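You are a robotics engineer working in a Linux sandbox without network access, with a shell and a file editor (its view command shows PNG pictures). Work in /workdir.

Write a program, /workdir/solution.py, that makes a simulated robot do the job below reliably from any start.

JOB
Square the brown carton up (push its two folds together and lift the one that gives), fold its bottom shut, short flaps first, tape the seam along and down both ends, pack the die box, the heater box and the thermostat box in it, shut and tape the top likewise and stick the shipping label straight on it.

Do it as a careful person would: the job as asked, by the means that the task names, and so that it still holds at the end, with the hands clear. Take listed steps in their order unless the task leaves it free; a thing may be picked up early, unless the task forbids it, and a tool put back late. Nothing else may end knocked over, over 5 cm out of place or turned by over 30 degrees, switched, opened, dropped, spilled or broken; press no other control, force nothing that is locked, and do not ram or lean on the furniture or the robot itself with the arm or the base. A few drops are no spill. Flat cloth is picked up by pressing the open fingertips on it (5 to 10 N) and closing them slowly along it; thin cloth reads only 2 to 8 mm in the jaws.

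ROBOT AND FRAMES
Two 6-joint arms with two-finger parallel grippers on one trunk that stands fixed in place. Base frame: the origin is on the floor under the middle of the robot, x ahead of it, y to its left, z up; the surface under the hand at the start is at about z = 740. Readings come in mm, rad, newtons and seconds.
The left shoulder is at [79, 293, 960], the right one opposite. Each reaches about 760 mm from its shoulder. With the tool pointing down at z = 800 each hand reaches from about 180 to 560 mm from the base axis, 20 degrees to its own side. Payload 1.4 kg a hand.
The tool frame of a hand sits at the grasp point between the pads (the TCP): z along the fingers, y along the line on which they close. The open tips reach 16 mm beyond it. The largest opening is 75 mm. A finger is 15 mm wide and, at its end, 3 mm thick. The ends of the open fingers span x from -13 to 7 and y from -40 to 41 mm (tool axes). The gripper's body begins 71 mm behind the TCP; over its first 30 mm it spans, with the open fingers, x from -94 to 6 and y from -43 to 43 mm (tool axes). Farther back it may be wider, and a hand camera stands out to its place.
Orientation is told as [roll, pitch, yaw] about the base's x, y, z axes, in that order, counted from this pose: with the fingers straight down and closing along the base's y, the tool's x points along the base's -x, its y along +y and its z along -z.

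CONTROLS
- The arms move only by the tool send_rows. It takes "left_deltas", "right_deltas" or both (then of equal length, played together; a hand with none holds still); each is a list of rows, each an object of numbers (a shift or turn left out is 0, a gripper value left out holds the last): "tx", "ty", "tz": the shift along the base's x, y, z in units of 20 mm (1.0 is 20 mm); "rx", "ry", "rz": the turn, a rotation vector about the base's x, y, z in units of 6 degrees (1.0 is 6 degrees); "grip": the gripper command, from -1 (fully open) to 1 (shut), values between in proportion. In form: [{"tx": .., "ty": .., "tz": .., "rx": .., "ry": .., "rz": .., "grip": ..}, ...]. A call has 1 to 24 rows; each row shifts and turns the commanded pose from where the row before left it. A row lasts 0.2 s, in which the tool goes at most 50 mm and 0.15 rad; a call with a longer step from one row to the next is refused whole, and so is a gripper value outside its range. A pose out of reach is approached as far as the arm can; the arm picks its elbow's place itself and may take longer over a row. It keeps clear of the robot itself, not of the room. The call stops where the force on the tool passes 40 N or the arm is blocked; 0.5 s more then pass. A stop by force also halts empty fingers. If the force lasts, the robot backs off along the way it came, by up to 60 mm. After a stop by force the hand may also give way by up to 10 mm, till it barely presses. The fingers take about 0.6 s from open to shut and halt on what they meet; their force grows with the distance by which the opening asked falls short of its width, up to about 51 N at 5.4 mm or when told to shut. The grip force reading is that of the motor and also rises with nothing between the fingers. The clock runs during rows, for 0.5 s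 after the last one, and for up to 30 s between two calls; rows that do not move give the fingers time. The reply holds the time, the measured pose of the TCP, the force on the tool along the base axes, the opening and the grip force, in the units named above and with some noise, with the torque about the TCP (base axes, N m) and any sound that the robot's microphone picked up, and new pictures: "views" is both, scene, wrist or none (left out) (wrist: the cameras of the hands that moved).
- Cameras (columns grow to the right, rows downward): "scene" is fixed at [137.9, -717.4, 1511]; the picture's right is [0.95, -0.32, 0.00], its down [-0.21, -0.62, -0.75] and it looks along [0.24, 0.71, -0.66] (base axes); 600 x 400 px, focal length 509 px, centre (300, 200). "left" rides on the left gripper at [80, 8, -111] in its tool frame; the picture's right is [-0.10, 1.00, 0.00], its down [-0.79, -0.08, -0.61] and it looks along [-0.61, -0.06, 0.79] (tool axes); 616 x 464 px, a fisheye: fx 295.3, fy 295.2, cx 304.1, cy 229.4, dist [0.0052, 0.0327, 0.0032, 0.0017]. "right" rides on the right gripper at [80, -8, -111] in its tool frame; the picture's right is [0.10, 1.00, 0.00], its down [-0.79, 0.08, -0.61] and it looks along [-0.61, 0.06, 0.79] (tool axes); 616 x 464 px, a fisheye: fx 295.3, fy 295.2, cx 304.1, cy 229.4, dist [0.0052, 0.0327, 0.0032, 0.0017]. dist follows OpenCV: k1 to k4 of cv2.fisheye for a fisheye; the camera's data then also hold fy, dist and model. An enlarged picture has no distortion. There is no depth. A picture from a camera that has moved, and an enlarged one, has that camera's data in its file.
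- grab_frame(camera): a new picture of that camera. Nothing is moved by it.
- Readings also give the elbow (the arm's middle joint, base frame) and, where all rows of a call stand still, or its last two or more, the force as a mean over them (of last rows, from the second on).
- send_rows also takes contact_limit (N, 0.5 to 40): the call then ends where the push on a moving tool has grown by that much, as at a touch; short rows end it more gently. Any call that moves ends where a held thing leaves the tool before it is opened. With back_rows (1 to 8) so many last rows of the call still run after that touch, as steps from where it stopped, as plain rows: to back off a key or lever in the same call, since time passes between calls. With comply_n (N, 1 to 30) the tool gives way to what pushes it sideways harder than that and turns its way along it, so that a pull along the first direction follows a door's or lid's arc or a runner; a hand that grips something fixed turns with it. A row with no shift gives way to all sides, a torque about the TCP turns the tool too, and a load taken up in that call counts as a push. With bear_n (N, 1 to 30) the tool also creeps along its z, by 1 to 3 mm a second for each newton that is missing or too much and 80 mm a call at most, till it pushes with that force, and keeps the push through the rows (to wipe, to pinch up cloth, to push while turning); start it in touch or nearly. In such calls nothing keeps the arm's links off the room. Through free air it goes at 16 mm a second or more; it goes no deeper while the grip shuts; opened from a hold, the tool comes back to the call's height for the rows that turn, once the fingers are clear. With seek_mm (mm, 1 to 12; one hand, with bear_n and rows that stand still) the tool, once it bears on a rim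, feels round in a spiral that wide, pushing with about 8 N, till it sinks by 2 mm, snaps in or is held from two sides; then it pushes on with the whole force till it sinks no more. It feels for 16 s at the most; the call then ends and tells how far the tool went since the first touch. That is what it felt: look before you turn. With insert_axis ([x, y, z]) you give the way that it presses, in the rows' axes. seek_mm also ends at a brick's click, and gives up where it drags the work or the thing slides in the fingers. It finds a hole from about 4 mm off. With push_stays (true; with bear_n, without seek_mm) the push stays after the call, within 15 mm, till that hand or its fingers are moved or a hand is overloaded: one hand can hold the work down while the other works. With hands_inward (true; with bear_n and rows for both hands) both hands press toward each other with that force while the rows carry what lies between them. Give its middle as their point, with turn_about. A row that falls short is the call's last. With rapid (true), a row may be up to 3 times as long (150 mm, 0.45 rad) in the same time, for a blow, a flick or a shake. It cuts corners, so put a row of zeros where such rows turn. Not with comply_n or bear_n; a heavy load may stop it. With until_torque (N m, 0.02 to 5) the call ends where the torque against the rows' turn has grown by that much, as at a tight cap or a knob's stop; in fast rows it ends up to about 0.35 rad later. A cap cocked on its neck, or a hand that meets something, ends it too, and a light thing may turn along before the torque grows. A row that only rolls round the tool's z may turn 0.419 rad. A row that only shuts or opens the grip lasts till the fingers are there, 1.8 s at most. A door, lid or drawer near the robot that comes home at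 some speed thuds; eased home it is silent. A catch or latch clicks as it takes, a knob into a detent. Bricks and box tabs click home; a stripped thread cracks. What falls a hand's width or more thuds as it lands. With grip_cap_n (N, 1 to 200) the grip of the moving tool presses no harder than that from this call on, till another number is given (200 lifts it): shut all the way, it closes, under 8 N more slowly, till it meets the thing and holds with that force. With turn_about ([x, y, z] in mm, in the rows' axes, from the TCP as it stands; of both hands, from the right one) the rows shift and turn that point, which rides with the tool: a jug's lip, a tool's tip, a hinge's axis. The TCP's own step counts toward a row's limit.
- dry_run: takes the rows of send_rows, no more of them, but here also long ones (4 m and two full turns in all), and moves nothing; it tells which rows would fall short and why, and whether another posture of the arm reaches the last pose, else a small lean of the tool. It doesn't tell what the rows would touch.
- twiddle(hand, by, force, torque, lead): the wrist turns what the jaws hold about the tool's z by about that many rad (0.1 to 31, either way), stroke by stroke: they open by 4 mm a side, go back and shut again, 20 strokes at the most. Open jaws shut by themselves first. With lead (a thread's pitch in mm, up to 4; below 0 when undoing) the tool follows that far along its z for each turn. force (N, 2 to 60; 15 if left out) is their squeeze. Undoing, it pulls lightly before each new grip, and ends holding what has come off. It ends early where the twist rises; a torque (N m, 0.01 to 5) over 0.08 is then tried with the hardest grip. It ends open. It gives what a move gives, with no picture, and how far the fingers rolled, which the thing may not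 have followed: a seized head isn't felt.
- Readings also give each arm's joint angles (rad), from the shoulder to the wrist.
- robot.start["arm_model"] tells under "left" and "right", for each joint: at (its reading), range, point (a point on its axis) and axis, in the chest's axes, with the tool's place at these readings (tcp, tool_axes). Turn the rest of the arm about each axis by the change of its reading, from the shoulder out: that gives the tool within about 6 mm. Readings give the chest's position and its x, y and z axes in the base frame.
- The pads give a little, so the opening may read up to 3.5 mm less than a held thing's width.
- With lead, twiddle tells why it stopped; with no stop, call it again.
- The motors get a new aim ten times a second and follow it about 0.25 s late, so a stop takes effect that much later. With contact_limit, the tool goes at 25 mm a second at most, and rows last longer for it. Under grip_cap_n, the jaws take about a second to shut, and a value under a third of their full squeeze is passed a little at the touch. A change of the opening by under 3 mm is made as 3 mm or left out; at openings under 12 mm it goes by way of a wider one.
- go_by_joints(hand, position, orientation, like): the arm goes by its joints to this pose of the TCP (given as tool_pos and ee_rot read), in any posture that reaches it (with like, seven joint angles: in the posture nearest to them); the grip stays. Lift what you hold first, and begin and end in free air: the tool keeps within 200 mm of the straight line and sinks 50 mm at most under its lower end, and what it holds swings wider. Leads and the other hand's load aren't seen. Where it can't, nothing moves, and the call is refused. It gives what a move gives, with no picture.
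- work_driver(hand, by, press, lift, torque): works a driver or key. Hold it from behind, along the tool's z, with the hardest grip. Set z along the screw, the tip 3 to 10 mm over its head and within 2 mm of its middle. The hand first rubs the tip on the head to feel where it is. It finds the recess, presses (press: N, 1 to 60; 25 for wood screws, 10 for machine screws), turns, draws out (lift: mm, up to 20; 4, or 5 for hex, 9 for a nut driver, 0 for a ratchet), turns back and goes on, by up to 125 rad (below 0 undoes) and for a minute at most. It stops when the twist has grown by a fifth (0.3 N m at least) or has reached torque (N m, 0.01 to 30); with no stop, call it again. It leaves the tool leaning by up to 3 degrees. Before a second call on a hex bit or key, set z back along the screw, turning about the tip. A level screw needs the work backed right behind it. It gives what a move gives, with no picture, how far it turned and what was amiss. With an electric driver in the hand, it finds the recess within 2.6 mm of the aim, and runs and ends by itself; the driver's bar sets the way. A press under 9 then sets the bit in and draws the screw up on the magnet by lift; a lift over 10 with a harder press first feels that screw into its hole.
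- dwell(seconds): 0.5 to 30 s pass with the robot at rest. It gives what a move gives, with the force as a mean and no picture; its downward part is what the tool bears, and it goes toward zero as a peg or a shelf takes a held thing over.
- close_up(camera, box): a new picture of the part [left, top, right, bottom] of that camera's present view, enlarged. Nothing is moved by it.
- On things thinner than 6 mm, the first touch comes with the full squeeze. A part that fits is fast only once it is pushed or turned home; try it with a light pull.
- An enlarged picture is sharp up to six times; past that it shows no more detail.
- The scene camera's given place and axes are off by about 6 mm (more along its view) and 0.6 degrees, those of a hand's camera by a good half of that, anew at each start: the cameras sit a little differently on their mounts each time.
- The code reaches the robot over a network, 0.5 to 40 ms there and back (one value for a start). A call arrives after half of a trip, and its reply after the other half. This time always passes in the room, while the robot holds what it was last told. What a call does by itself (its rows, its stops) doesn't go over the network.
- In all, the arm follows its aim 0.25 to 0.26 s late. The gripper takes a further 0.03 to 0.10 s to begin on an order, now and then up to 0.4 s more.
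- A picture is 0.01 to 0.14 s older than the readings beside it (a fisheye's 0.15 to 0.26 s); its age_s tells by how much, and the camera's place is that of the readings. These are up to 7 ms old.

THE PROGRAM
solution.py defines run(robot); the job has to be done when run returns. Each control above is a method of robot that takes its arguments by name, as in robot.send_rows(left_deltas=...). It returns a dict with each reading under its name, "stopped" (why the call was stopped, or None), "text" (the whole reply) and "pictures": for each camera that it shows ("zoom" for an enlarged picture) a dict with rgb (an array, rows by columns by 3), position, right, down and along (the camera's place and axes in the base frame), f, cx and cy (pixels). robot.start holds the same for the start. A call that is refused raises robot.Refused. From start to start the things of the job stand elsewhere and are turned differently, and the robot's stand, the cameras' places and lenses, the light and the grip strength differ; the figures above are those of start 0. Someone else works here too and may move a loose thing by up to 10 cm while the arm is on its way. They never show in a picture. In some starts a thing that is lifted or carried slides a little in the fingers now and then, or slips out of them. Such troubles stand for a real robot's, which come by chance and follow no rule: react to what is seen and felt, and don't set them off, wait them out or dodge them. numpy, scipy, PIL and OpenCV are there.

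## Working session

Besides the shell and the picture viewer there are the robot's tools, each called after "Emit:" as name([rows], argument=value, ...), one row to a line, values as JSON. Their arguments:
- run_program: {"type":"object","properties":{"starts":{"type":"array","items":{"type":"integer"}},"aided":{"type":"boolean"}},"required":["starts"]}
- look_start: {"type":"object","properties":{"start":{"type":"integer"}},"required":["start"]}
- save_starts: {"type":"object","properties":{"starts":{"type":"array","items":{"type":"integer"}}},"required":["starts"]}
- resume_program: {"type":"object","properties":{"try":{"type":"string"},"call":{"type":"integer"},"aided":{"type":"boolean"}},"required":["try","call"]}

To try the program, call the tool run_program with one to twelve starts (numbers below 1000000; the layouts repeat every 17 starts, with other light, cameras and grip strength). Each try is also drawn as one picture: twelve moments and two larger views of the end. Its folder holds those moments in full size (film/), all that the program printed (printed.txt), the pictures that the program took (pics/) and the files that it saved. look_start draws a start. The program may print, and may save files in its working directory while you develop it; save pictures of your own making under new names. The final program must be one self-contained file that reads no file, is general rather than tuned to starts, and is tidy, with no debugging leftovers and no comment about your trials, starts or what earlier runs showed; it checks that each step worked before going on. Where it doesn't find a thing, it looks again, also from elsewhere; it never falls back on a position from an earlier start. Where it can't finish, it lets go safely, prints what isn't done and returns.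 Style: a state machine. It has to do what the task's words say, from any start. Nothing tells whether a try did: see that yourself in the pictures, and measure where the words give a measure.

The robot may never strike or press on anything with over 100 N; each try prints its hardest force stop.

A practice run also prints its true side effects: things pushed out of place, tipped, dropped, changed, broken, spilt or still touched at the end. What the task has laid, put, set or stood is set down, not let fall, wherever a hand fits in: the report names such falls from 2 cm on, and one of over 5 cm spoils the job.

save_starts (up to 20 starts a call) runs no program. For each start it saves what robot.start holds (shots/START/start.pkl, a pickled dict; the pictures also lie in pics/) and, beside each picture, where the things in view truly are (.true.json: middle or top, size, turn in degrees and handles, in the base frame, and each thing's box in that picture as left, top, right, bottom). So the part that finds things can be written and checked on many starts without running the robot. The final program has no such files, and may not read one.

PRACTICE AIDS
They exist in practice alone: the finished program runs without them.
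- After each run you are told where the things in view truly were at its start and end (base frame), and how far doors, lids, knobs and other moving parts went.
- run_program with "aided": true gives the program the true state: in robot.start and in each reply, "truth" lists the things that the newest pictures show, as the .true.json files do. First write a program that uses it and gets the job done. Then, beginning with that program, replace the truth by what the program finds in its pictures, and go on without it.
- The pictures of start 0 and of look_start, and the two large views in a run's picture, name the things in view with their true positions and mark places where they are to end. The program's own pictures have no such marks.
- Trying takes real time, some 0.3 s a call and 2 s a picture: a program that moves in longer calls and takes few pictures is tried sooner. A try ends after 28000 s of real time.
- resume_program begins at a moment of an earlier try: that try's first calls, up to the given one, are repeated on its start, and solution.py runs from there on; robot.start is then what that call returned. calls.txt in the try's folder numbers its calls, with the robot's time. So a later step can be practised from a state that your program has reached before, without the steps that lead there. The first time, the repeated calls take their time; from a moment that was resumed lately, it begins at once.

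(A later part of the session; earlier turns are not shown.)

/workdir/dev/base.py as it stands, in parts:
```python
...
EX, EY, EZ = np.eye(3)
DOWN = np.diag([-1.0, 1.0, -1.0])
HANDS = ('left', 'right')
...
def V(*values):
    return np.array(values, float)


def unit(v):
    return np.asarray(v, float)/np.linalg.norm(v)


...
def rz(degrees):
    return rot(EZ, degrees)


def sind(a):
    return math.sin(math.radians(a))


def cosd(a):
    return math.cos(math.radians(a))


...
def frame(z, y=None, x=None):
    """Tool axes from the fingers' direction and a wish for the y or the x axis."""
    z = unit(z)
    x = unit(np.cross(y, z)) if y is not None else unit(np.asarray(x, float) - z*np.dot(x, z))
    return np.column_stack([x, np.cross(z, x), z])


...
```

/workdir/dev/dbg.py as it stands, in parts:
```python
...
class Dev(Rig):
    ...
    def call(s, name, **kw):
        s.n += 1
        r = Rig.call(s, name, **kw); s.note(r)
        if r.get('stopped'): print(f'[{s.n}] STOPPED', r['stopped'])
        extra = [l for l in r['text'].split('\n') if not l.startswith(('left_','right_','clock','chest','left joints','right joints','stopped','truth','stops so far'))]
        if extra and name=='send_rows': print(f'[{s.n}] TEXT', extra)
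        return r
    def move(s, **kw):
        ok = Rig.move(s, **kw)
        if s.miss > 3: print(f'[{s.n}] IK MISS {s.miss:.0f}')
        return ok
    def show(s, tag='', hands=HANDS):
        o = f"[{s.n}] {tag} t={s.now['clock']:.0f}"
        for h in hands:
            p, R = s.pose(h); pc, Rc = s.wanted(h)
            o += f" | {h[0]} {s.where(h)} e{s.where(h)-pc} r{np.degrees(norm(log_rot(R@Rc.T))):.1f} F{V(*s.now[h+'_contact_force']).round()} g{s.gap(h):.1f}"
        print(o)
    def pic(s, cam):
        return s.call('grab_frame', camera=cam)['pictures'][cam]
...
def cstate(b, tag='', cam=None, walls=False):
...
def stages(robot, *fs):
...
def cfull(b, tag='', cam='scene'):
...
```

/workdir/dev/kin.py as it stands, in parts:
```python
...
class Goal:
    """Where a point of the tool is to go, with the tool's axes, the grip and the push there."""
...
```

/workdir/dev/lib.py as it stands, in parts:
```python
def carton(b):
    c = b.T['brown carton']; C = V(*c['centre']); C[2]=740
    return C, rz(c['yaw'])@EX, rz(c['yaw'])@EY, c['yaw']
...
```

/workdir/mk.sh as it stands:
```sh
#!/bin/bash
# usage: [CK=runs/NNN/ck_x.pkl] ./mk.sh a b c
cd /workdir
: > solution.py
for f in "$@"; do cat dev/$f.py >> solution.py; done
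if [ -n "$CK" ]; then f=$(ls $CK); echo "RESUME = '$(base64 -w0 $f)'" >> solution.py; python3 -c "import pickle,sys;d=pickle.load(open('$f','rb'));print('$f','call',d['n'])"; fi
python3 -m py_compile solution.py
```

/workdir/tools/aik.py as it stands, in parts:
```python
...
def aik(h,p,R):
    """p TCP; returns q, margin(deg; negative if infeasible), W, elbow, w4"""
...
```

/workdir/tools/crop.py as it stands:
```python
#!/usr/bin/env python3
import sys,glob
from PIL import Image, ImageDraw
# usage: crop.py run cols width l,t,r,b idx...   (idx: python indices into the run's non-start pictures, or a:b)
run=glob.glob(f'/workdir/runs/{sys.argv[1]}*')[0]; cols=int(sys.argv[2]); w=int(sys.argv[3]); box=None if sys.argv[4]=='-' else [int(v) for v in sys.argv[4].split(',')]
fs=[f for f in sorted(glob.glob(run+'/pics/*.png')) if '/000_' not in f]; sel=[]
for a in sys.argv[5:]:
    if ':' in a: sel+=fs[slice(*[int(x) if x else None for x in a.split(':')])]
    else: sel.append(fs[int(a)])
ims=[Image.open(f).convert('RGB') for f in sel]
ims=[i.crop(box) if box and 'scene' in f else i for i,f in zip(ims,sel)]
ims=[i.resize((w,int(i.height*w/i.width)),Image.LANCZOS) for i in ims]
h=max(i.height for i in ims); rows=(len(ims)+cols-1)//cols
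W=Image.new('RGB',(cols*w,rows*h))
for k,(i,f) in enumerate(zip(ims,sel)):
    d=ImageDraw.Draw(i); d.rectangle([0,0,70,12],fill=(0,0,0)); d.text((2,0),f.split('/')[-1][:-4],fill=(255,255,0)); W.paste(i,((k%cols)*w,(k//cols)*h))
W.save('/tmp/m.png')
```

Emit:
resume_program(try="029_start7", call=64, aided=true)

```text
start 7: the program ran to its end; ended at 86 s after 21 calls; force stops 0; side effects: sc carton is still touched; sc carton right is still touched; sc carton left is still touched; picture: runs/034_start7/film.png
truly, at the start (base frame, mm): brown carton middle [395.0, -84.0, 742.0], turned -103.0 degrees; die box middle [309.0, 111.0, 760.0], turned -2.0 degrees; brown carton inside top [351.0, -74.0, 813.0], turned -103.0 degrees; heater box middle [246.0, 216.0, 758.0], turned -96.0 degrees; thermostat box middle [367.0, 236.0, 759.0], turned -125.0 degrees; shipping label middle [493.0, 194.0, 815.0], turned -114.0 degrees; label feeder middle [517.0, 184.0, 777.0], turned -114.0 degrees; brown carton left bottom flap middle [321.0, -36.0, 748.0], turned to 0.0 degrees (shut 90.0, open 0.0); brown carton front bottom flap middle [310.0, -65.0, 742.0], turned to 0.0 degrees (shut 90.0, open 0.0); brown carton left wall middle [401.0, -55.0, 748.0], turned to 2.0 degrees (shut 90.0, open 0.0); brown carton back bottom flap middle [280.0, -201.0, 751.0], turned to 0.0 degrees (shut 90.0, open 0.0); brown carton back wall middle [364.0, -220.0, 751.0], turned to 178.0 degrees (shut 90.0, open 0.0); brown carton left top flap middle [482.0, -73.0, 748.0], turned to 0.0 degrees (shut 90.0, open 0.0); brown carton front top flap middle [479.0, -103.0, 742.0], turned to 0.0 degrees (shut 90.0, open 0.0); brown carton back top flap middle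 [448.0, -239.0, 751.0], turned to 0.0 degrees (shut 90.0, open 0.0); leaflet middle [675.0, -159.0, 873.0], turned -77.0 degrees
truly, at the end (base frame, mm): brown carton middle [382.0, -111.0, 836.0], turned -88.0 degrees; die box middle [309.0, 111.0, 760.0], turned -2.0 degrees; brown carton inside top [347.0, -183.0, 862.0], turned -88.0 degrees; heater box middle [246.0, 216.0, 758.0], turned -96.0 degrees; thermostat box middle [367.0, 236.0, 759.0], turned -125.0 degrees; shipping label middle [493.0, 194.0, 815.0], turned -114.0 degrees; brown carton right wall middle [389.0, -178.0, 806.0], turned to 135.0 degrees (shut 90.0, open 0.0); brown carton left wall middle [387.0, -107.0, 995.0], turned to 135.0 degrees (shut 90.0, open 0.0); brown carton right top flap middle [471.0, -168.0, 803.0], turned to 0.0 degrees (shut 90.0, open 0.0); brown carton right bottom flap middle [308.0, -188.0, 808.0], turned to -0.0 degrees (shut 90.0, open 0.0); brown carton left bottom flap middle [305.0, -117.0, 997.0], turned to 1.3 degrees (shut 90.0, open 0.0); brown carton front bottom flap middle [297.0, -121.0, 839.0], turned to 0.0 degrees (shut 90.0, open 0.0); brown carton back wall middle [394.0, -173.0, 964.0], turned to 45.0 degrees (shut 90.0, open 0.0); brown carton left top flap middle [468.0, -97.0, 993.0], turned to 0.0 degrees (shut 90.0, open 0.0); brown carton front top flap middle [468.0, -101.0, 834.0], turned to 0.1 degrees (shut 90.0, open 0.0); brown carton back bottom flap middle [308.0, -183.0, 967.0], turned to 0.0 degrees (shut 90.0, open 0.0)
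truly, parts that move: brown carton left bottom flap turns from 90 (shut) to 0 (open) degrees: 0 at the start, 0 to 1.3 on the way, 1.3 at the end; brown carton front bottom flap turns from 90 (shut) to 0 (open) degrees: 0 at the start, 0 to 0 on the way, 0 at the end; brown carton left wall turns from 90 (shut) to 0 (open) degrees: 2 at the start, 2 to 135 on the way, 135 at the end; brown carton back bottom flap turns from 90 (shut) to 0 (open) degrees: 0 at the start, 0 to 0 on the way, 0 at the end; brown carton back wall turns from 90 (shut) to 0 (open) degrees: 178 at the start, 45 to 178 on the way, 45 at the end; brown carton left top flap turns from 90 (shut) to 0 (open) degrees: 0 at the start, 0 to 0 on the way, 0 at the end; brown carton front top flap turns from 90 (shut) to 0 (open) degrees: 0 at the start, 0 to 0.1 on the way, 0.1 at the end; brown carton back top flap turns from 90 (shut) to 0 (open) degrees: 0 at the start, 0 to 0 on the way, -0 at the end
 0.02]
[69] -30 -3 t=77 | l [386.2 -60.  817.9] e[  6.2 -27.3  38.2] r10.9 F[-1.  6.  2.] g74.8 | r [ 402.4 -219.5  824.6] e[ 1.1 21.7 13.6] r5.9 F[-0. -4.  3.] g0.0
    [('left wall', [405.0, -40.0, 896.0], 133.4), ('right wall', [410.0, -224.0, 810.0], 133.4)] [-0.23, 0.0, 0.05] [-0.04, -0.04, 0.0]
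[71] -15 -3 t=78 | l [378.8 -60.5 827.3] e[ -1.2 -27.8  32.6] r10.2 F[ 1.  3. -2.] g74.6 | r [ 402.3 -217.7  825. ] e[ 1.1 23.5 14. ] r6.3 F[ 0. -3.  1.] g0.0
    [('left wall', [397.0, -43.0, 904.0], 135.0), ('right wall', [409.0, -222.0, 811.0], 135.0)] [-0.16, -0.04, 0.13] [-0.03, -0.06, 0.04]
[73] 0 -3 t=79 | l [376.8 -62.5 845.2] e[ -3.2 -29.8  35.5] r10.8 F[ 0.  1. -2.] g74.6 | r [ 401.7 -216.5  824.8] e[ 0.4 24.7 13.8] r6.3 F[-1. -2.  1.] g0.0
    [('left wall', [396.0, -50.0, 923.0], 135.0), ('right wall', [408.0, -219.0, 812.0], 135.0)] [-0.07, -0.06, 0.08] [-0.07, -0.05, 0.0]
[75] 10 -3 t=80 | l [374.4 -63.7 854.2] e[ -5.6 -31.1  34.5] r11.0 F[ 1.  0. -2.] g74.6 | r [ 401.2 -215.9  824.7] e[-0.1 25.3 13.7] r6.4 F[-1. -2.  1.] g0.0
    [('left wall', [393.0, -55.0, 933.0], 134.3), ('right wall', [408.0, -217.0, 813.0], 134.3)] [-0.06, -0.01, 0.07] [-0.06, -0.04, 0.02]
[77] 0 -3 t=81 | l [379.4 -79.4 885. ] e[ -0.5 -46.8  75.3] r19.3 F[-2.  7.  3.] g74.8 | r [ 398.7 -208.4  828.1] e[-2.6 32.7 17.1] r8.1 F[ 0. -5. -1.] g0.0
    [('left wall', [397.0, -80.0, 969.0], 135.0), ('right wall', [405.0, -206.0, 812.0], 135.0)] [-0.18, -0.01, 0.15] [-0.11, -0.06, 0.02]
[79] 10 -3 t=82 | l [369.5 -92.6 914.1] e[-10.5 -59.9  94.4] r23.5 F[1. 1. 0.] g74.8 | r [ 395.9 -196.3  832.1] e[-5.4 44.9 21.1] r10.3 F[ 0. -3. -2.] g0.0
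    [('left wall', [387.0, -106.0, 992.0], 135.0), ('right wall', [396.0, -185.0, 805.0], 135.0)] [-0.13, -0.07, 0.12] [-0.05, -0.07, 0.0]
[81] 20 5 t=83 | l [367.  -90.6 918.7] e[-13.  -57.9  89. ] r22.7 F[ 2.  1. -1.] g74.8 | r [ 393.  -195.6  843. ] e[-8.3 45.6 24. ] r10.9 F[ 2. -3. -4.] g0.0
    [('left wall', [387.0, -107.0, 995.0], 135.0), ('right wall', [390.0, -179.0, 806.0], 135.0)] [-0.09, -0.09, 0.04] [-0.07, -0.09, 0.05]
[84]  t=86 | l [366.5 -90.3 918.5] e[-13.5 -57.6  88.8] r22.6 F[ 1.  2. -1.] g74.8 | r [ 392.2 -195.2  843.4] e[-9.1 46.  24.4] r11.0 F[ 2. -4. -6.] g0.0
[85]  bc[382,-111,836]y-88t70 fb[297,-121,839]=0 ft[468,-101,834]=0 kb[308,-183,967]=0 kt[479,-163,962]=-0 kw[394,-173,964]=45 lb[305,-117,997]=1 lt[469,-97,993]=0 lw[387,-107,995]=135 rb[308,-188,808]=-0 rt[471,-168,803]=0 rw[389,-178,806]=135
== CK probe call 85
```

```bash
cd /workdir && head -4 runs/034*/printed.txt | cut -c1-240; python3 tools/crop.py 034 3 420 130,70,450,350 -11:-8
```

```text
[65] -10 -3 t=75 | l [377.1 -34.2 796.9] e[-2.8 -1.5 -2.8] r1.3 F[-2. 10.  2.] g74.6 | r [ 398.7 -234.7  815.1] e[-2.6  6.5  4.1] r1.7 F[-0. -9.  2.] g0.0
    [('left wall', [382.0, -33.0, 813.0], 92.9), ('right wall', [403.0, -236.0, 814.0], 92.9)] [-0.06, 0.04, 0.12] [-0.14, 0.02, -0.04]
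[67] -20 -3 t=76 | l [385.4 -50.9 809.2] e[  5.5 -18.2  19.5] r6.9 F[-1.  5.  3.] g74.6 | r [ 400.9 -225.6  819.3] e[-0.3 15.6  8.2] r3.8 F[-2. -4.  2.] g0.0
    [('left wall', [406.0, -38.0, 887.0], 125.5), ('right wall', [410.0, -227.0, 812.0], 125.5)] [-0.1, 0.07, 0.08] [-0.07, -0.07, 0.02]
```

View /tmp/m.png

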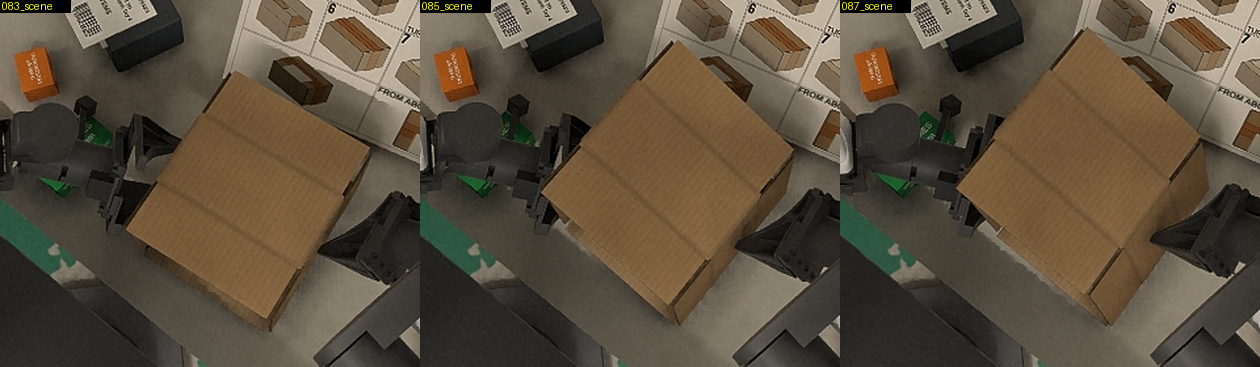

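```bash
cd /workdir
cat > /tmp/s1.py <<'E'
exec(open('/workdir/tools/aik.py').read())
def path(C,yaw,xend,d0,du=27):
    u=rz(yaw)@EX; v=rz(yaw)@EY; out=[]
    v0=-51; v1=(xend-C[0])+72   # hinge v at the end
    P1=v1-146
    for a,ff,vh,zh in ((0,d0,v0,143),(25,max(d0,45),v0+0.3*(P1-v0),205),(50,70,P1,232),(70,80,P1+77,212),(90,88,v1,172)):
        f=-cosd(ff)*v+sind(ff)*EZ
        out.append((C+du*u+vh*v+zh*EZ+45*f,f,u))
    return out
for C,yaw in ((V(388,-133,740),-83),(V(400,-110,740),-100),(V(400,-110,740),-65)):
  print(C,yaw)
  res=[]
  for h in HANDS:
    for d0 in (20,30,45):
        for g in range(-60,61,15):
            for sx in (1,-1):
                ms=[]
                for p,f,u in path(C,yaw,400,d0):
                    z=-cosd(g)*f+sind(g)*u; R=frame(z,x=sx*(cosd(g)*u+sind(g)*f))
                    ms.append(aik(h,p,R)[1].min())
                res.append((min(ms),h,d0,g,sx,np.round(ms)))
  res.sort(key=lambda r:-r[0])
  for r in res[:9]: print(r[1:])
E
python3 /tmp/s1.py
```

```text
[ 388. -133.  740.] -83
('left', 30, 60, -1, array([37., 59., 70., 56., 37.]))
('left', 45, 60, -1, array([52., 59., 70., 56., 37.]))
('left', 20, 60, -1, array([25., 59., 70., 56., 37.]))
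('right', 45, -45, -1, array([19., 27., 32., 27., 18.]))
('right', 30, -60, -1, array([15., 19., 26., 23., 15.]))
('right', 45, -60, -1, array([20., 19., 26., 23., 15.]))
('right', 45, -30, -1, array([14., 24., 32., 26., 17.]))
('right', 45, -30, 1, array([13., 26., 32., 25., 14.]))
('right', 45, -60, 1, array([15., 15., 16., 20., 13.]))
[ 400. -110.  740.] -100
('right', 45, -30, 1, array([20., 31., 42., 36., 28.]))
('right', 30, -15, 1, array([21., 42., 31., 25., 17.]))
('right', 45, -15, 1, array([32., 42., 31., 25., 17.]))
('left', 20, 60, -1, array([16., 48., 56., 45., 15.]))
('left', 30, 60, -1, array([30., 48., 56., 45., 15.]))
('left', 45, 60, -1, array([43., 48., 56., 45., 15.]))
('right', 20, -15, 1, array([15., 42., 31., 25., 17.]))
('right', 45, -45, 1, array([11., 22., 48., 47., 39.]))
('right', 30, -30, 1, array([ 9., 31., 42., 36., 28.]))
[ 400. -110.  740.] -65
('left', 45, 60, -1, array([59., 62., 66., 64., 58.]))
('left', 30, 60, -1, array([45., 62., 66., 64., 58.]))
('left', 20, 60, -1, array([35., 62., 66., 64., 58.]))
('left', 20, 45, -1, array([35., 52., 42., 40., 33.]))
('left', 30, 45, -1, array([41., 52., 42., 40., 33.]))
('left', 45, 45, -1, array([53., 52., 42., 40., 33.]))
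('right', 30, 0, -1, array([ 4., 32., 27., 17.,  3.]))
('right', 45, 0, -1, array([21., 32., 27., 17.,  3.]))
('right', 30, 0, 1, array([ 4., 32., 27., 17.,  3.]))
```

```bash
cd /workdir && cat > dev/e12.py <<'E'
def over(b,S): pass
TCP=(0,0,0)
def stood(b,S):
    C,u,v,yaw=carton(b)
    du=(V(*b.T['back wall']['centre'])-C)@u
    xend=385; v0=-51; v1=(xend-C[0])+72; P1=v1-146; g=50
    def goal(ff,vh,zh,r=45,grip=None):
        f=-cosd(ff)*v+sind(ff)*EZ; z=-cosd(g)*f+sind(g)*u
        return Goal(C+(du-10)*u+vh*v+zh*EZ+r*f,frame(z,x=-(cosd(g)*u+sind(g)*f)),grip,point=TCP)
    b.move(right=Goal(V(380,-380,950),DOWN))
    b.move(left=[goal(25,v0,133,120,-1),goal(25,v0,133,45)],settle=3); b.show('around'); cfull(b); b.pic('left')
    b.move(left=[goal(25,v0,143,45,1)],hold=4); b.show('pinched'); cfull(b)
    for ff,vh,zh in ((45,v0-10,200),(70,P1,240),(80,P1+77,212),(88,v1,172)):
        b.move(left=goal(ff,vh,zh),speed=60,turn=25); b.show(f'ff{ff}',['left']); cfull(b)
    b.move(left=[goal(88,v1,172,45,0)],hold=3); b.move(left=[goal(88,v1,172,120)]); cfull(b)
def run(robot): stages(robot,over,stood)
E
CK=runs/028*/ck_over.pkl ./mk.sh base kin cam dbg lib e12
```

```text
runs/028_start7/ck_over.pkl call 55
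```

Emit:
resume_program(try="028_start7", call=55, aided=true)

```text
start 7: the program ran to its end; ended at 84 s after 20 calls; force stops 0; side effects: none; picture: runs/035_start7/film.png
truly, at the start (base frame, mm): brown carton middle [395.0, -84.0, 742.0], turned -103.0 degrees; die box middle [309.0, 111.0, 760.0], turned -2.0 degrees; brown carton inside top [351.0, -74.0, 813.0], turned -103.0 degrees; heater box middle [246.0, 216.0, 758.0], turned -96.0 degrees; thermostat box middle [367.0, 236.0, 759.0], turned -125.0 degrees; shipping label middle [493.0, 194.0, 815.0], turned -114.0 degrees; label feeder middle [517.0, 184.0, 777.0], turned -114.0 degrees; brown carton left bottom flap middle [321.0, -36.0, 748.0], turned to 0.0 degrees (shut 90.0, open 0.0); brown carton front bottom flap middle [310.0, -65.0, 742.0], turned to 0.0 degrees (shut 90.0, open 0.0); brown carton left wall middle [401.0, -55.0, 748.0], turned to 2.0 degrees (shut 90.0, open 0.0); brown carton back bottom flap middle [280.0, -201.0, 751.0], turned to 0.0 degrees (shut 90.0, open 0.0); brown carton back wall middle [364.0, -220.0, 751.0], turned to 178.0 degrees (shut 90.0, open 0.0); brown carton left top flap middle [482.0, -73.0, 748.0], turned to 0.0 degrees (shut 90.0, open 0.0); brown carton front top flap middle [479.0, -103.0, 742.0], turned to 0.0 degrees (shut 90.0, open 0.0); brown carton back top flap middle [448.0, -239.0, 751.0], turned to 0.0 degrees (shut 90.0, open 0.0); leaflet middle [675.0, -159.0, 873.0], turned -77.0 degrees
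truly, at the end (base frame, mm): brown carton middle [301.0, -129.0, 861.0], turned -82.0 degrees; die box middle [309.0, 111.0, 760.0], turned -2.0 degrees; brown carton inside top [372.0, -118.0, 906.0], turned -82.0 degrees; heater box middle [246.0, 216.0, 758.0], turned -96.0 degrees; thermostat box middle [367.0, 236.0, 759.0], turned -125.0 degrees; shipping label middle [493.0, 194.0, 815.0], turned -114.0 degrees; brown carton back bottom flap middle [446.0, -148.0, 948.0], turned to -4.4 degrees (shut 90.0, open 0.0); brown carton right bottom flap middle [386.0, -239.0, 944.0], turned to -0.0 degrees (shut 90.0, open 0.0); brown carton left bottom flap middle [357.0, -38.0, 944.0], turned to 0.0 degrees (shut 90.0, open 0.0); brown carton front bottom flap middle [301.0, -129.0, 948.0], turned to 0.5 degrees (shut 90.0, open 0.0); brown carton right wall middle [386.0, -239.0, 861.0], turned to 73.4 degrees (shut 90.0, open 0.0); brown carton back wall middle [443.0, -148.0, 861.0], turned to 106.6 degrees (shut 90.0, open 0.0); brown carton left wall middle [357.0, -38.0, 861.0], turned to 73.4 degrees (shut 90.0, open 0.0); red tape gun middle [386.0, -501.0, 769.0], turned 12.0 degrees; brown carton right top flap middle [386.0, -239.0, 779.0], turned to 0.0 degrees (shut 90.0, open 0.0); brown carton back top flap middle [442.0, -148.0, 775.0], turned to 1.3 degrees (shut 90.0, open 0.0)
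truly, parts that move: brown carton left bottom flap turns from 90 (shut) to 0 (open) degrees: 0 at the start, 0 to 0 on the way, 0 at the end; brown carton front bottom flap turns from 90 (shut) to 0 (open) degrees: 0 at the start, 0 to 0.5 on the way, 0.5 at the end; brown carton left wall turns from 90 (shut) to 0 (open) degrees: 2 at the start, 2 to 78.6 on the way, 73.4 at the end; brown carton back bottom flap turns from 90 (shut) to 0 (open) degrees: 0 at the start, -19.8 to 1.2 on the way, -4.4 at the end; brown carton back wall turns from 90 (shut) to 0 (open) degrees: 178 at the start, 101.4 to 178 on the way, 106.6 at the end; brown carton left top flap turns from 90 (shut) to 0 (open) degrees: 0 at the start, 0 to 0 on the way, 0 at the end; brown carton front top flap turns from 90 (shut) to 0 (open) degrees: 0 at the start, 0 to 0 on the way, 0 at the end; brown carton back top flap turns from 90 (shut) to 0 (open) degrees: 0 at the start, 0 to 2.9 on the way, 1.3 at the end
[60] around t=72 | l [ 310.1 -170.5  878.5] e[ 0.4  1.9 -9.2] r0.8 F[ 0. -2. -2.] g74.6 | r [ 381.2 -380.3  945.4] e[ 1.2 -0.3 -4.6] r1.0 F[-2.  1. -1.] g0.0
[61]  bc[388,-133,742]y-83t0 fb[303,-143,742]=0 kb[306,-170,883]=0 kt[477,-150,883]=-0 kw[392,-160,883]=101 lb[296,-55,813]=0 lt[460,-36,813]=0 lw[378,-45,813]=79 rb[320,-257,812]=-0 rt[484,-238,812]=0 rw[402,-248,812]=79
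[63] pinched t=73 | l [ 311.  -171.9  899.5] e[1.3 0.5 1.8] r1.6 F[-0. -2. -0.] g2.6 | r [ 381.2 -380.3  945.4] e[ 1.2 -0.3 -4.6] r1.0 F[-2. -1. -2.] g0.0
[64]  fb[293,-114,752]=0 kb[311,-171,894]=-20 kt[480,-153,870]=0 kw[394,-163,876]=115 lb[294,-42,817]=0 lt[457,-24,805]=0 lw[375,-33,811]=65 rb[315,-244,817]=-0 rt[479,-226,805]=0 rw[397,-235,811]=65
[65] ff45 t=75 | l [ 309.4 -166.4  964.4] e[ 2.7  6.4 -0.1] r2.3 F[-0.  0. -1.] g2.6
[66]  bc[311,-107,794]y-82t28 fb[235,-117,834]=0 kb[309,-166,958]=-16 kt[455,-146,870]=0 kw[379,-156,910]=115 lb[259,-40,890]=0 lw[331,-31,852]=65 rb[286,-242,890]=-0 rt[431,-222,814]=0 rw[359,-232,852]=65
[67] ff70 t=76 | l [ 302.4 -162.9  998.1] e[ -1.   10.2 -14.5] r2.6 F[-2.  3. -2.] g2.4
[68]  bc[205,-134,851]y-81t63 fb[167,-141,929]=0 kb[300,-161,992]=-8 kt[371,-146,835]=0 kw[333,-154,912]=106 lb[217,-51,958]=0 lt[289,-36,811]=0 lw[253,-43,884]=74 rb[248,-252,953]=-0 rt[321,-237,806]=0 rw[285,-244,880]=74
[69] ff80 t=79 | l [ 380.3 -152.9  974.2] e[ -5.3  10.1 -12. ] r2.0 F[-2.  3. -2.] g2.4
[70]  bc[251,-129,861]y-82t80 fb[236,-133,947]=0 kb[378,-152,970]=-2 kt[405,-145,799]=0 kw[391,-149,884]=106 lb[293,-42,956]=0 lt[320,-35,794]=0 lw[306,-38,875]=74 rb[321,-243,952]=-0 rt[349,-236,790]=0 rw[335,-240,871]=74
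[71] ff88 t=81 | l [ 449.1 -147.1  951.8] e[-9.8  7.   5.1] r1.2 F[-5.  3.  2.] g2.4
[72]  bc[302,-128,865]y-82t92 fb[305,-127,952]=0 kb[446,-147,948]=1 kt[441,-148,776]=3 kw[445,-147,862]=107 lb[361,-36,945]=0 lt[357,-38,781]=0 lw[359,-37,863]=73 rb[390,-238,947]=-0 rt[386,-239,782]=0 rw[388,-239,864]=73
[75]  bc[301,-129,861]y-82t90 fb[301,-129,948]=0 kb[446,-148,948]=-4 kt[442,-148,775]=1 kw[443,-148,861]=107 lb[357,-38,944]=0 lw[357,-38,861]=73 rb[386,-239,944]=-0 rt[386,-239,779]=0 rw[386,-239,861]=73
== CK stood call 75
```

```bash
cd /workdir
cp dev/e12.py dev/e12_stood.py
cat >> dev/lib.py <<'E'
TCP=(0,0,0)
def standing(b):
    F,K,L,R=[V(*b.T[n]['centre']) for n in ('brown carton','back wall','left wall','right wall')]
    O=(L+R)/2; u=unit((R-L)*V(1,1,0)); v=np.cross(EZ,u)
    return O,u,v
def tilted(u,v,lat,pitch):
    # fingers closing along u; lat>0: pointing toward +u; pitch>0: pointing toward +v
    z=unit(-EZ+math.tan(math.radians(lat))*u+math.tan(math.radians(pitch))*v)
    return frame(z,y=-u)
E
cat > dev/e14.py <<'E'
def stood(b,S): pass
def shorts(b,S):
    O,u,v=standing(b); print(O,u)
    H=O+47*EZ
    def g(s,a,r=52):
        return Goal(H-s*101*u+r*(sind(a)*s*u+cosd(a)*EZ)+5*(-cosd(a)*s*u+sind(a)*EZ),tilted(u,v,s*22,15),1)
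    def both(*ks,**kw): b.move(left=[g(1,*k) for k in ks],right=[g(-1,*k) for k in ks],**kw)
    both((-15,120),(-20,55),settle=3); b.show('ready'); cstate(b,cam='scene')
    for a in (20,45,70,90,105,120):
        both((a,),speed=60); b.show(f'a{a}'); cstate(b,cam='scene')
    both((90,),(60,),(30,90),speed=80); cstate(b,'free',cam='scene')
    b.call('dwell',seconds=5); cstate(b,'later',cam='scene')
def run(robot): stages(robot,stood,shorts)
E
CK=runs/035*/ck_stood.pkl ./mk.sh base kin cam dbg lib e14
```

```text
runs/035_start7/ck_stood.pkl call 75
```

Emit:
resume_program(try="035_start7", call=75, aided=true)

```text
start 7: the program ran to its end; ended at 104 s after 21 calls; force stops 0; side effects: none; picture: runs/036_start7/film.png
truly, at the start (base frame, mm): brown carton middle [395.0, -84.0, 742.0], turned -103.0 degrees; die box middle [309.0, 111.0, 760.0], turned -2.0 degrees; brown carton inside top [351.0, -74.0, 813.0], turned -103.0 degrees; heater box middle [246.0, 216.0, 758.0], turned -96.0 degrees; thermostat box middle [367.0, 236.0, 759.0], turned -125.0 degrees; shipping label middle [493.0, 194.0, 815.0], turned -114.0 degrees; label feeder middle [517.0, 184.0, 777.0], turned -114.0 degrees; brown carton left bottom flap middle [321.0, -36.0, 748.0], turned to 0.0 degrees (shut 90.0, open 0.0); brown carton front bottom flap middle [310.0, -65.0, 742.0], turned to 0.0 degrees (shut 90.0, open 0.0); brown carton left wall middle [401.0, -55.0, 748.0], turned to 2.0 degrees (shut 90.0, open 0.0); brown carton back bottom flap middle [280.0, -201.0, 751.0], turned to 0.0 degrees (shut 90.0, open 0.0); brown carton back wall middle [364.0, -220.0, 751.0], turned to 178.0 degrees (shut 90.0, open 0.0); brown carton left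 top flap middle [482.0, -73.0, 748.0], turned to 0.0 degrees (shut 90.0, open 0.0); brown carton front top flap middle [479.0, -103.0, 742.0], turned to 0.0 degrees (shut 90.0, open 0.0); brown carton back top flap middle [448.0, -239.0, 751.0], turned to 0.0 degrees (shut 90.0, open 0.0); leaflet middle [675.0, -159.0, 873.0], turned -77.0 degrees
truly, at the end (base frame, mm): brown carton middle [310.0, -203.0, 861.0], turned -79.0 degrees; die box middle [309.0, 111.0, 760.0], turned -2.0 degrees; brown carton inside top [380.0, -189.0, 906.0], turned -79.0 degrees; heater box middle [246.0, 216.0, 758.0], turned -96.0 degrees; thermostat box middle [367.0, 236.0, 759.0], turned -125.0 degrees; shipping label middle [493.0, 194.0, 815.0], turned -114.0 degrees; brown carton left bottom flap middle [362.0, -98.0, 944.0], turned to 3.5 degrees (shut 90.0, open 0.0); brown carton front bottom flap middle [309.0, -203.0, 948.0], turned to -0.4 degrees (shut 90.0, open 0.0); brown carton back bottom flap middle [457.0, -187.0, 948.0], turned to -7.2 degrees (shut 90.0, open 0.0); brown carton right bottom flap middle [398.0, -272.0, 935.0], turned to 41.1 degrees (shut 90.0, open 0.0); brown carton left wall middle [361.0, -96.0, 861.0], turned to 84.4 degrees (shut 90.0, open 0.0); brown carton back wall middle [453.0, -188.0, 861.0], turned to 95.6 degrees (shut 90.0, open 0.0); brown carton right wall middle [401.0, -295.0, 861.0], turned to 84.4 degrees (shut 90.0, open 0.0); brown carton left top flap middle [361.0, -96.0, 779.0], turned to 0.0 degrees (shut 90.0, open 0.0); brown carton front top flap middle [310.0, -203.0, 775.0], turned to 0.1 degrees (shut 90.0, open 0.0); brown carton back top flap middle [452.0, -188.0, 775.0], turned to 1.3 degrees (shut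 90.0, open 0.0)
truly, parts that move: brown carton left bottom flap turns from 90 (shut) to 0 (open) degrees: 0 at the start, 0 to 16.3 on the way, 3.5 at the end; brown carton front bottom flap turns from 90 (shut) to 0 (open) degrees: 0 at the start, -0.4 to 0.5 on the way, -0.4 at the end; brown carton left wall turns from 90 (shut) to 0 (open) degrees: 2 at the start, 2 to 87.2 on the way, 84.4 at the end; brown carton back bottom flap turns from 90 (shut) to 0 (open) degrees: 0 at the start, -19.8 to 1.2 on the way, -7.2 at the end; brown carton back wall turns from 90 (shut) to 0 (open) degrees: 178 at the start, 92.8 to 178 on the way, 95.6 at the end; brown carton left top flap turns from 90 (shut) to 0 (open) degrees: 0 at the start, 0 to 0 on the way, 0 at the end; brown carton front top flap turns from 90 (shut) to 0 (open) degrees: 0 at the start, 0 to 0.2 on the way, 0.1 at the end; brown carton back top flap turns from 90 (shut) to 0 (open) degrees: 0 at the start, 0 to 2.9 on the way, 1.3 at the end
[ 371.5 -138.5  861. ] [ 0.1 -1.   0. ]
[79] ready t=90 | l [352.4 -14.8 956.6] e[-1.3  0.5 -1.4] r0.5 F[-2.  3. -1.] g0.0 | r [ 391.1 -261.7  958.7] e[1.8 0.1 0.8] r0.5 F[ 0.  0. -2.] g0.0
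[80]  C[301.0, -129.0, 861.0] yaw-82.0 tilt90 kb=-4 kw=107 fb=0 ft=0 lb=0 lt=0 lw=73 rb=-0 rt=0 rw=73
[81] a20 t=91 | l [353.4 -38.5 954.8] e[-5.5 13.  -3.8] r2.7 F[-3.  5. -1.] g0.0 | r [ 386.7 -233.2  959.6] e[ 2.6 -7.7  1. ] r1.9 F[ 2. -4.  1.] g0.0
[82]  C[301.0, -128.0, 861.0] yaw-82.0 tilt90 kb=-4 kw=106 fb=0 ft=0 lb=6 lt=0 lw=74 rb=8 rt=0 rw=74
[83] a45 t=92 | l [361.  -52.1 947.3] e[-0.8 19.3 -1. ] r3.8 F[-3.  7.  1.] g0.0 | r [ 386.4 -219.4  951.6] e[  5.2 -13.8   3.2] r3.3 F[ 2. -4.  4.] g0.0
[84]  C[300.0, -141.0, 861.0] yaw-81.0 tilt90 kb=-4 kt=2 kw=101 fb=-0 lb=14 lt=0 lw=79 rb=30 rt=0 rw=79
[85] a70 t=93 | l [365.4 -51.2 932.2] e[ 1.6 34.   1.7] r6.1 F[-3. 10.  3.] g0.0 | r [ 387.2 -205.1  938.7] e[  8.  -13.3   8.3] r3.6 F[ 1. -5.  6.] g0.0
[86]  C[300.0, -142.0, 861.0] yaw-81.0 tilt90 kb=-11 kt=2 kw=101 fb=-0 lb=16 lt=0 lw=79 rb=53 rt=0 rw=79
[87] a90 t=94 | l [367.2 -70.2 909.4] e[ 2.7 19.8 -3.6] r4.4 F[-0.  3.  4.] g0.0 | r [ 384.8 -197.8  914.1] e[  6.3 -10.8   1.1] r3.2 F[ 0. -3.  3.] g0.0
[88]  C[307.0, -183.0, 861.0] yaw-79.0 tilt90 kb=-7 kw=93 fb=-0 ft=0 lb=4 lt=0 lw=87 rb=82 rt=0 rw=87
[89] a105 t=95 | l [370.2 -92.6 905.9] e[ 5.8 -3.   6.5] r1.5 F[ 1. -0.  1.] g0.0 | r [ 378.  -191.8  896.5] e[-0.6 -4.3 -2.8] r1.7 F[-1.  0.  1.] g0.0
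[90]  C[310.0, -203.0, 861.0] yaw-79.0 tilt90 kb=-7 kt=1 kw=96 fb=-0 ft=0 lb=4 lt=0 lw=84 rb=41 rw=84
[91] a120 t=96 | l [366.5 -82.8 882.9] e[ 2.6  2.8 -3.4] r1.4 F[ 1. -2.  1.] g0.0 | r [ 378.9 -190.8  886.8] e[-0.2  0.6  0.4] r0.4 F[-1.  1.  2.] g0.0
[92]  C[310.0, -203.0, 861.0] yaw-79.0 tilt90 kb=-7 kt=1 kw=96 fb=-0 ft=0 lb=4 lt=0 lw=84 rb=47 rw=84
[94] free C[310.0, -203.0, 861.0] yaw-79.0 tilt90 kb=-7 kt=1 kw=96 fb=-0 ft=0 lb=4 lt=0 lw=84 rb=41 rw=84
[96] later C[310.0, -203.0, 861.0] yaw-79.0 tilt90 kb=-7 kt=1 kw=96 fb=-0 ft=0 lb=4 lt=0 lw=84 rb=41 rw=84
== CK shorts call 96
```

```bash
cd /workdir && ls && wc -l dev/*.py tools/*.py
```

```text
__pycache__
dev
mk.sh
pics
runs
shots
solution.py
start0
tools
   69 dev/base.py
   34 dev/cam.py
   69 dev/dbg.py
   24 dev/e1.py
   65 dev/e10.py
   29 dev/e11.py
   16 dev/e12.py
   16 dev/e12_stood.py
   21 dev/e13.py
   13 dev/e14.py
   16 dev/e2.py
   13 dev/e3.py
   21 dev/e4.py
   22 dev/e5.py
   23 dev/e6.py
    9 dev/e7.py
   31 dev/e8.py
   37 dev/e9.py
  204 dev/kin.py
   51 dev/lib.py
   43 tools/aik.py
   17 tools/crop.py
   29 tools/env.py
   14 tools/mont.py
  886 total
```

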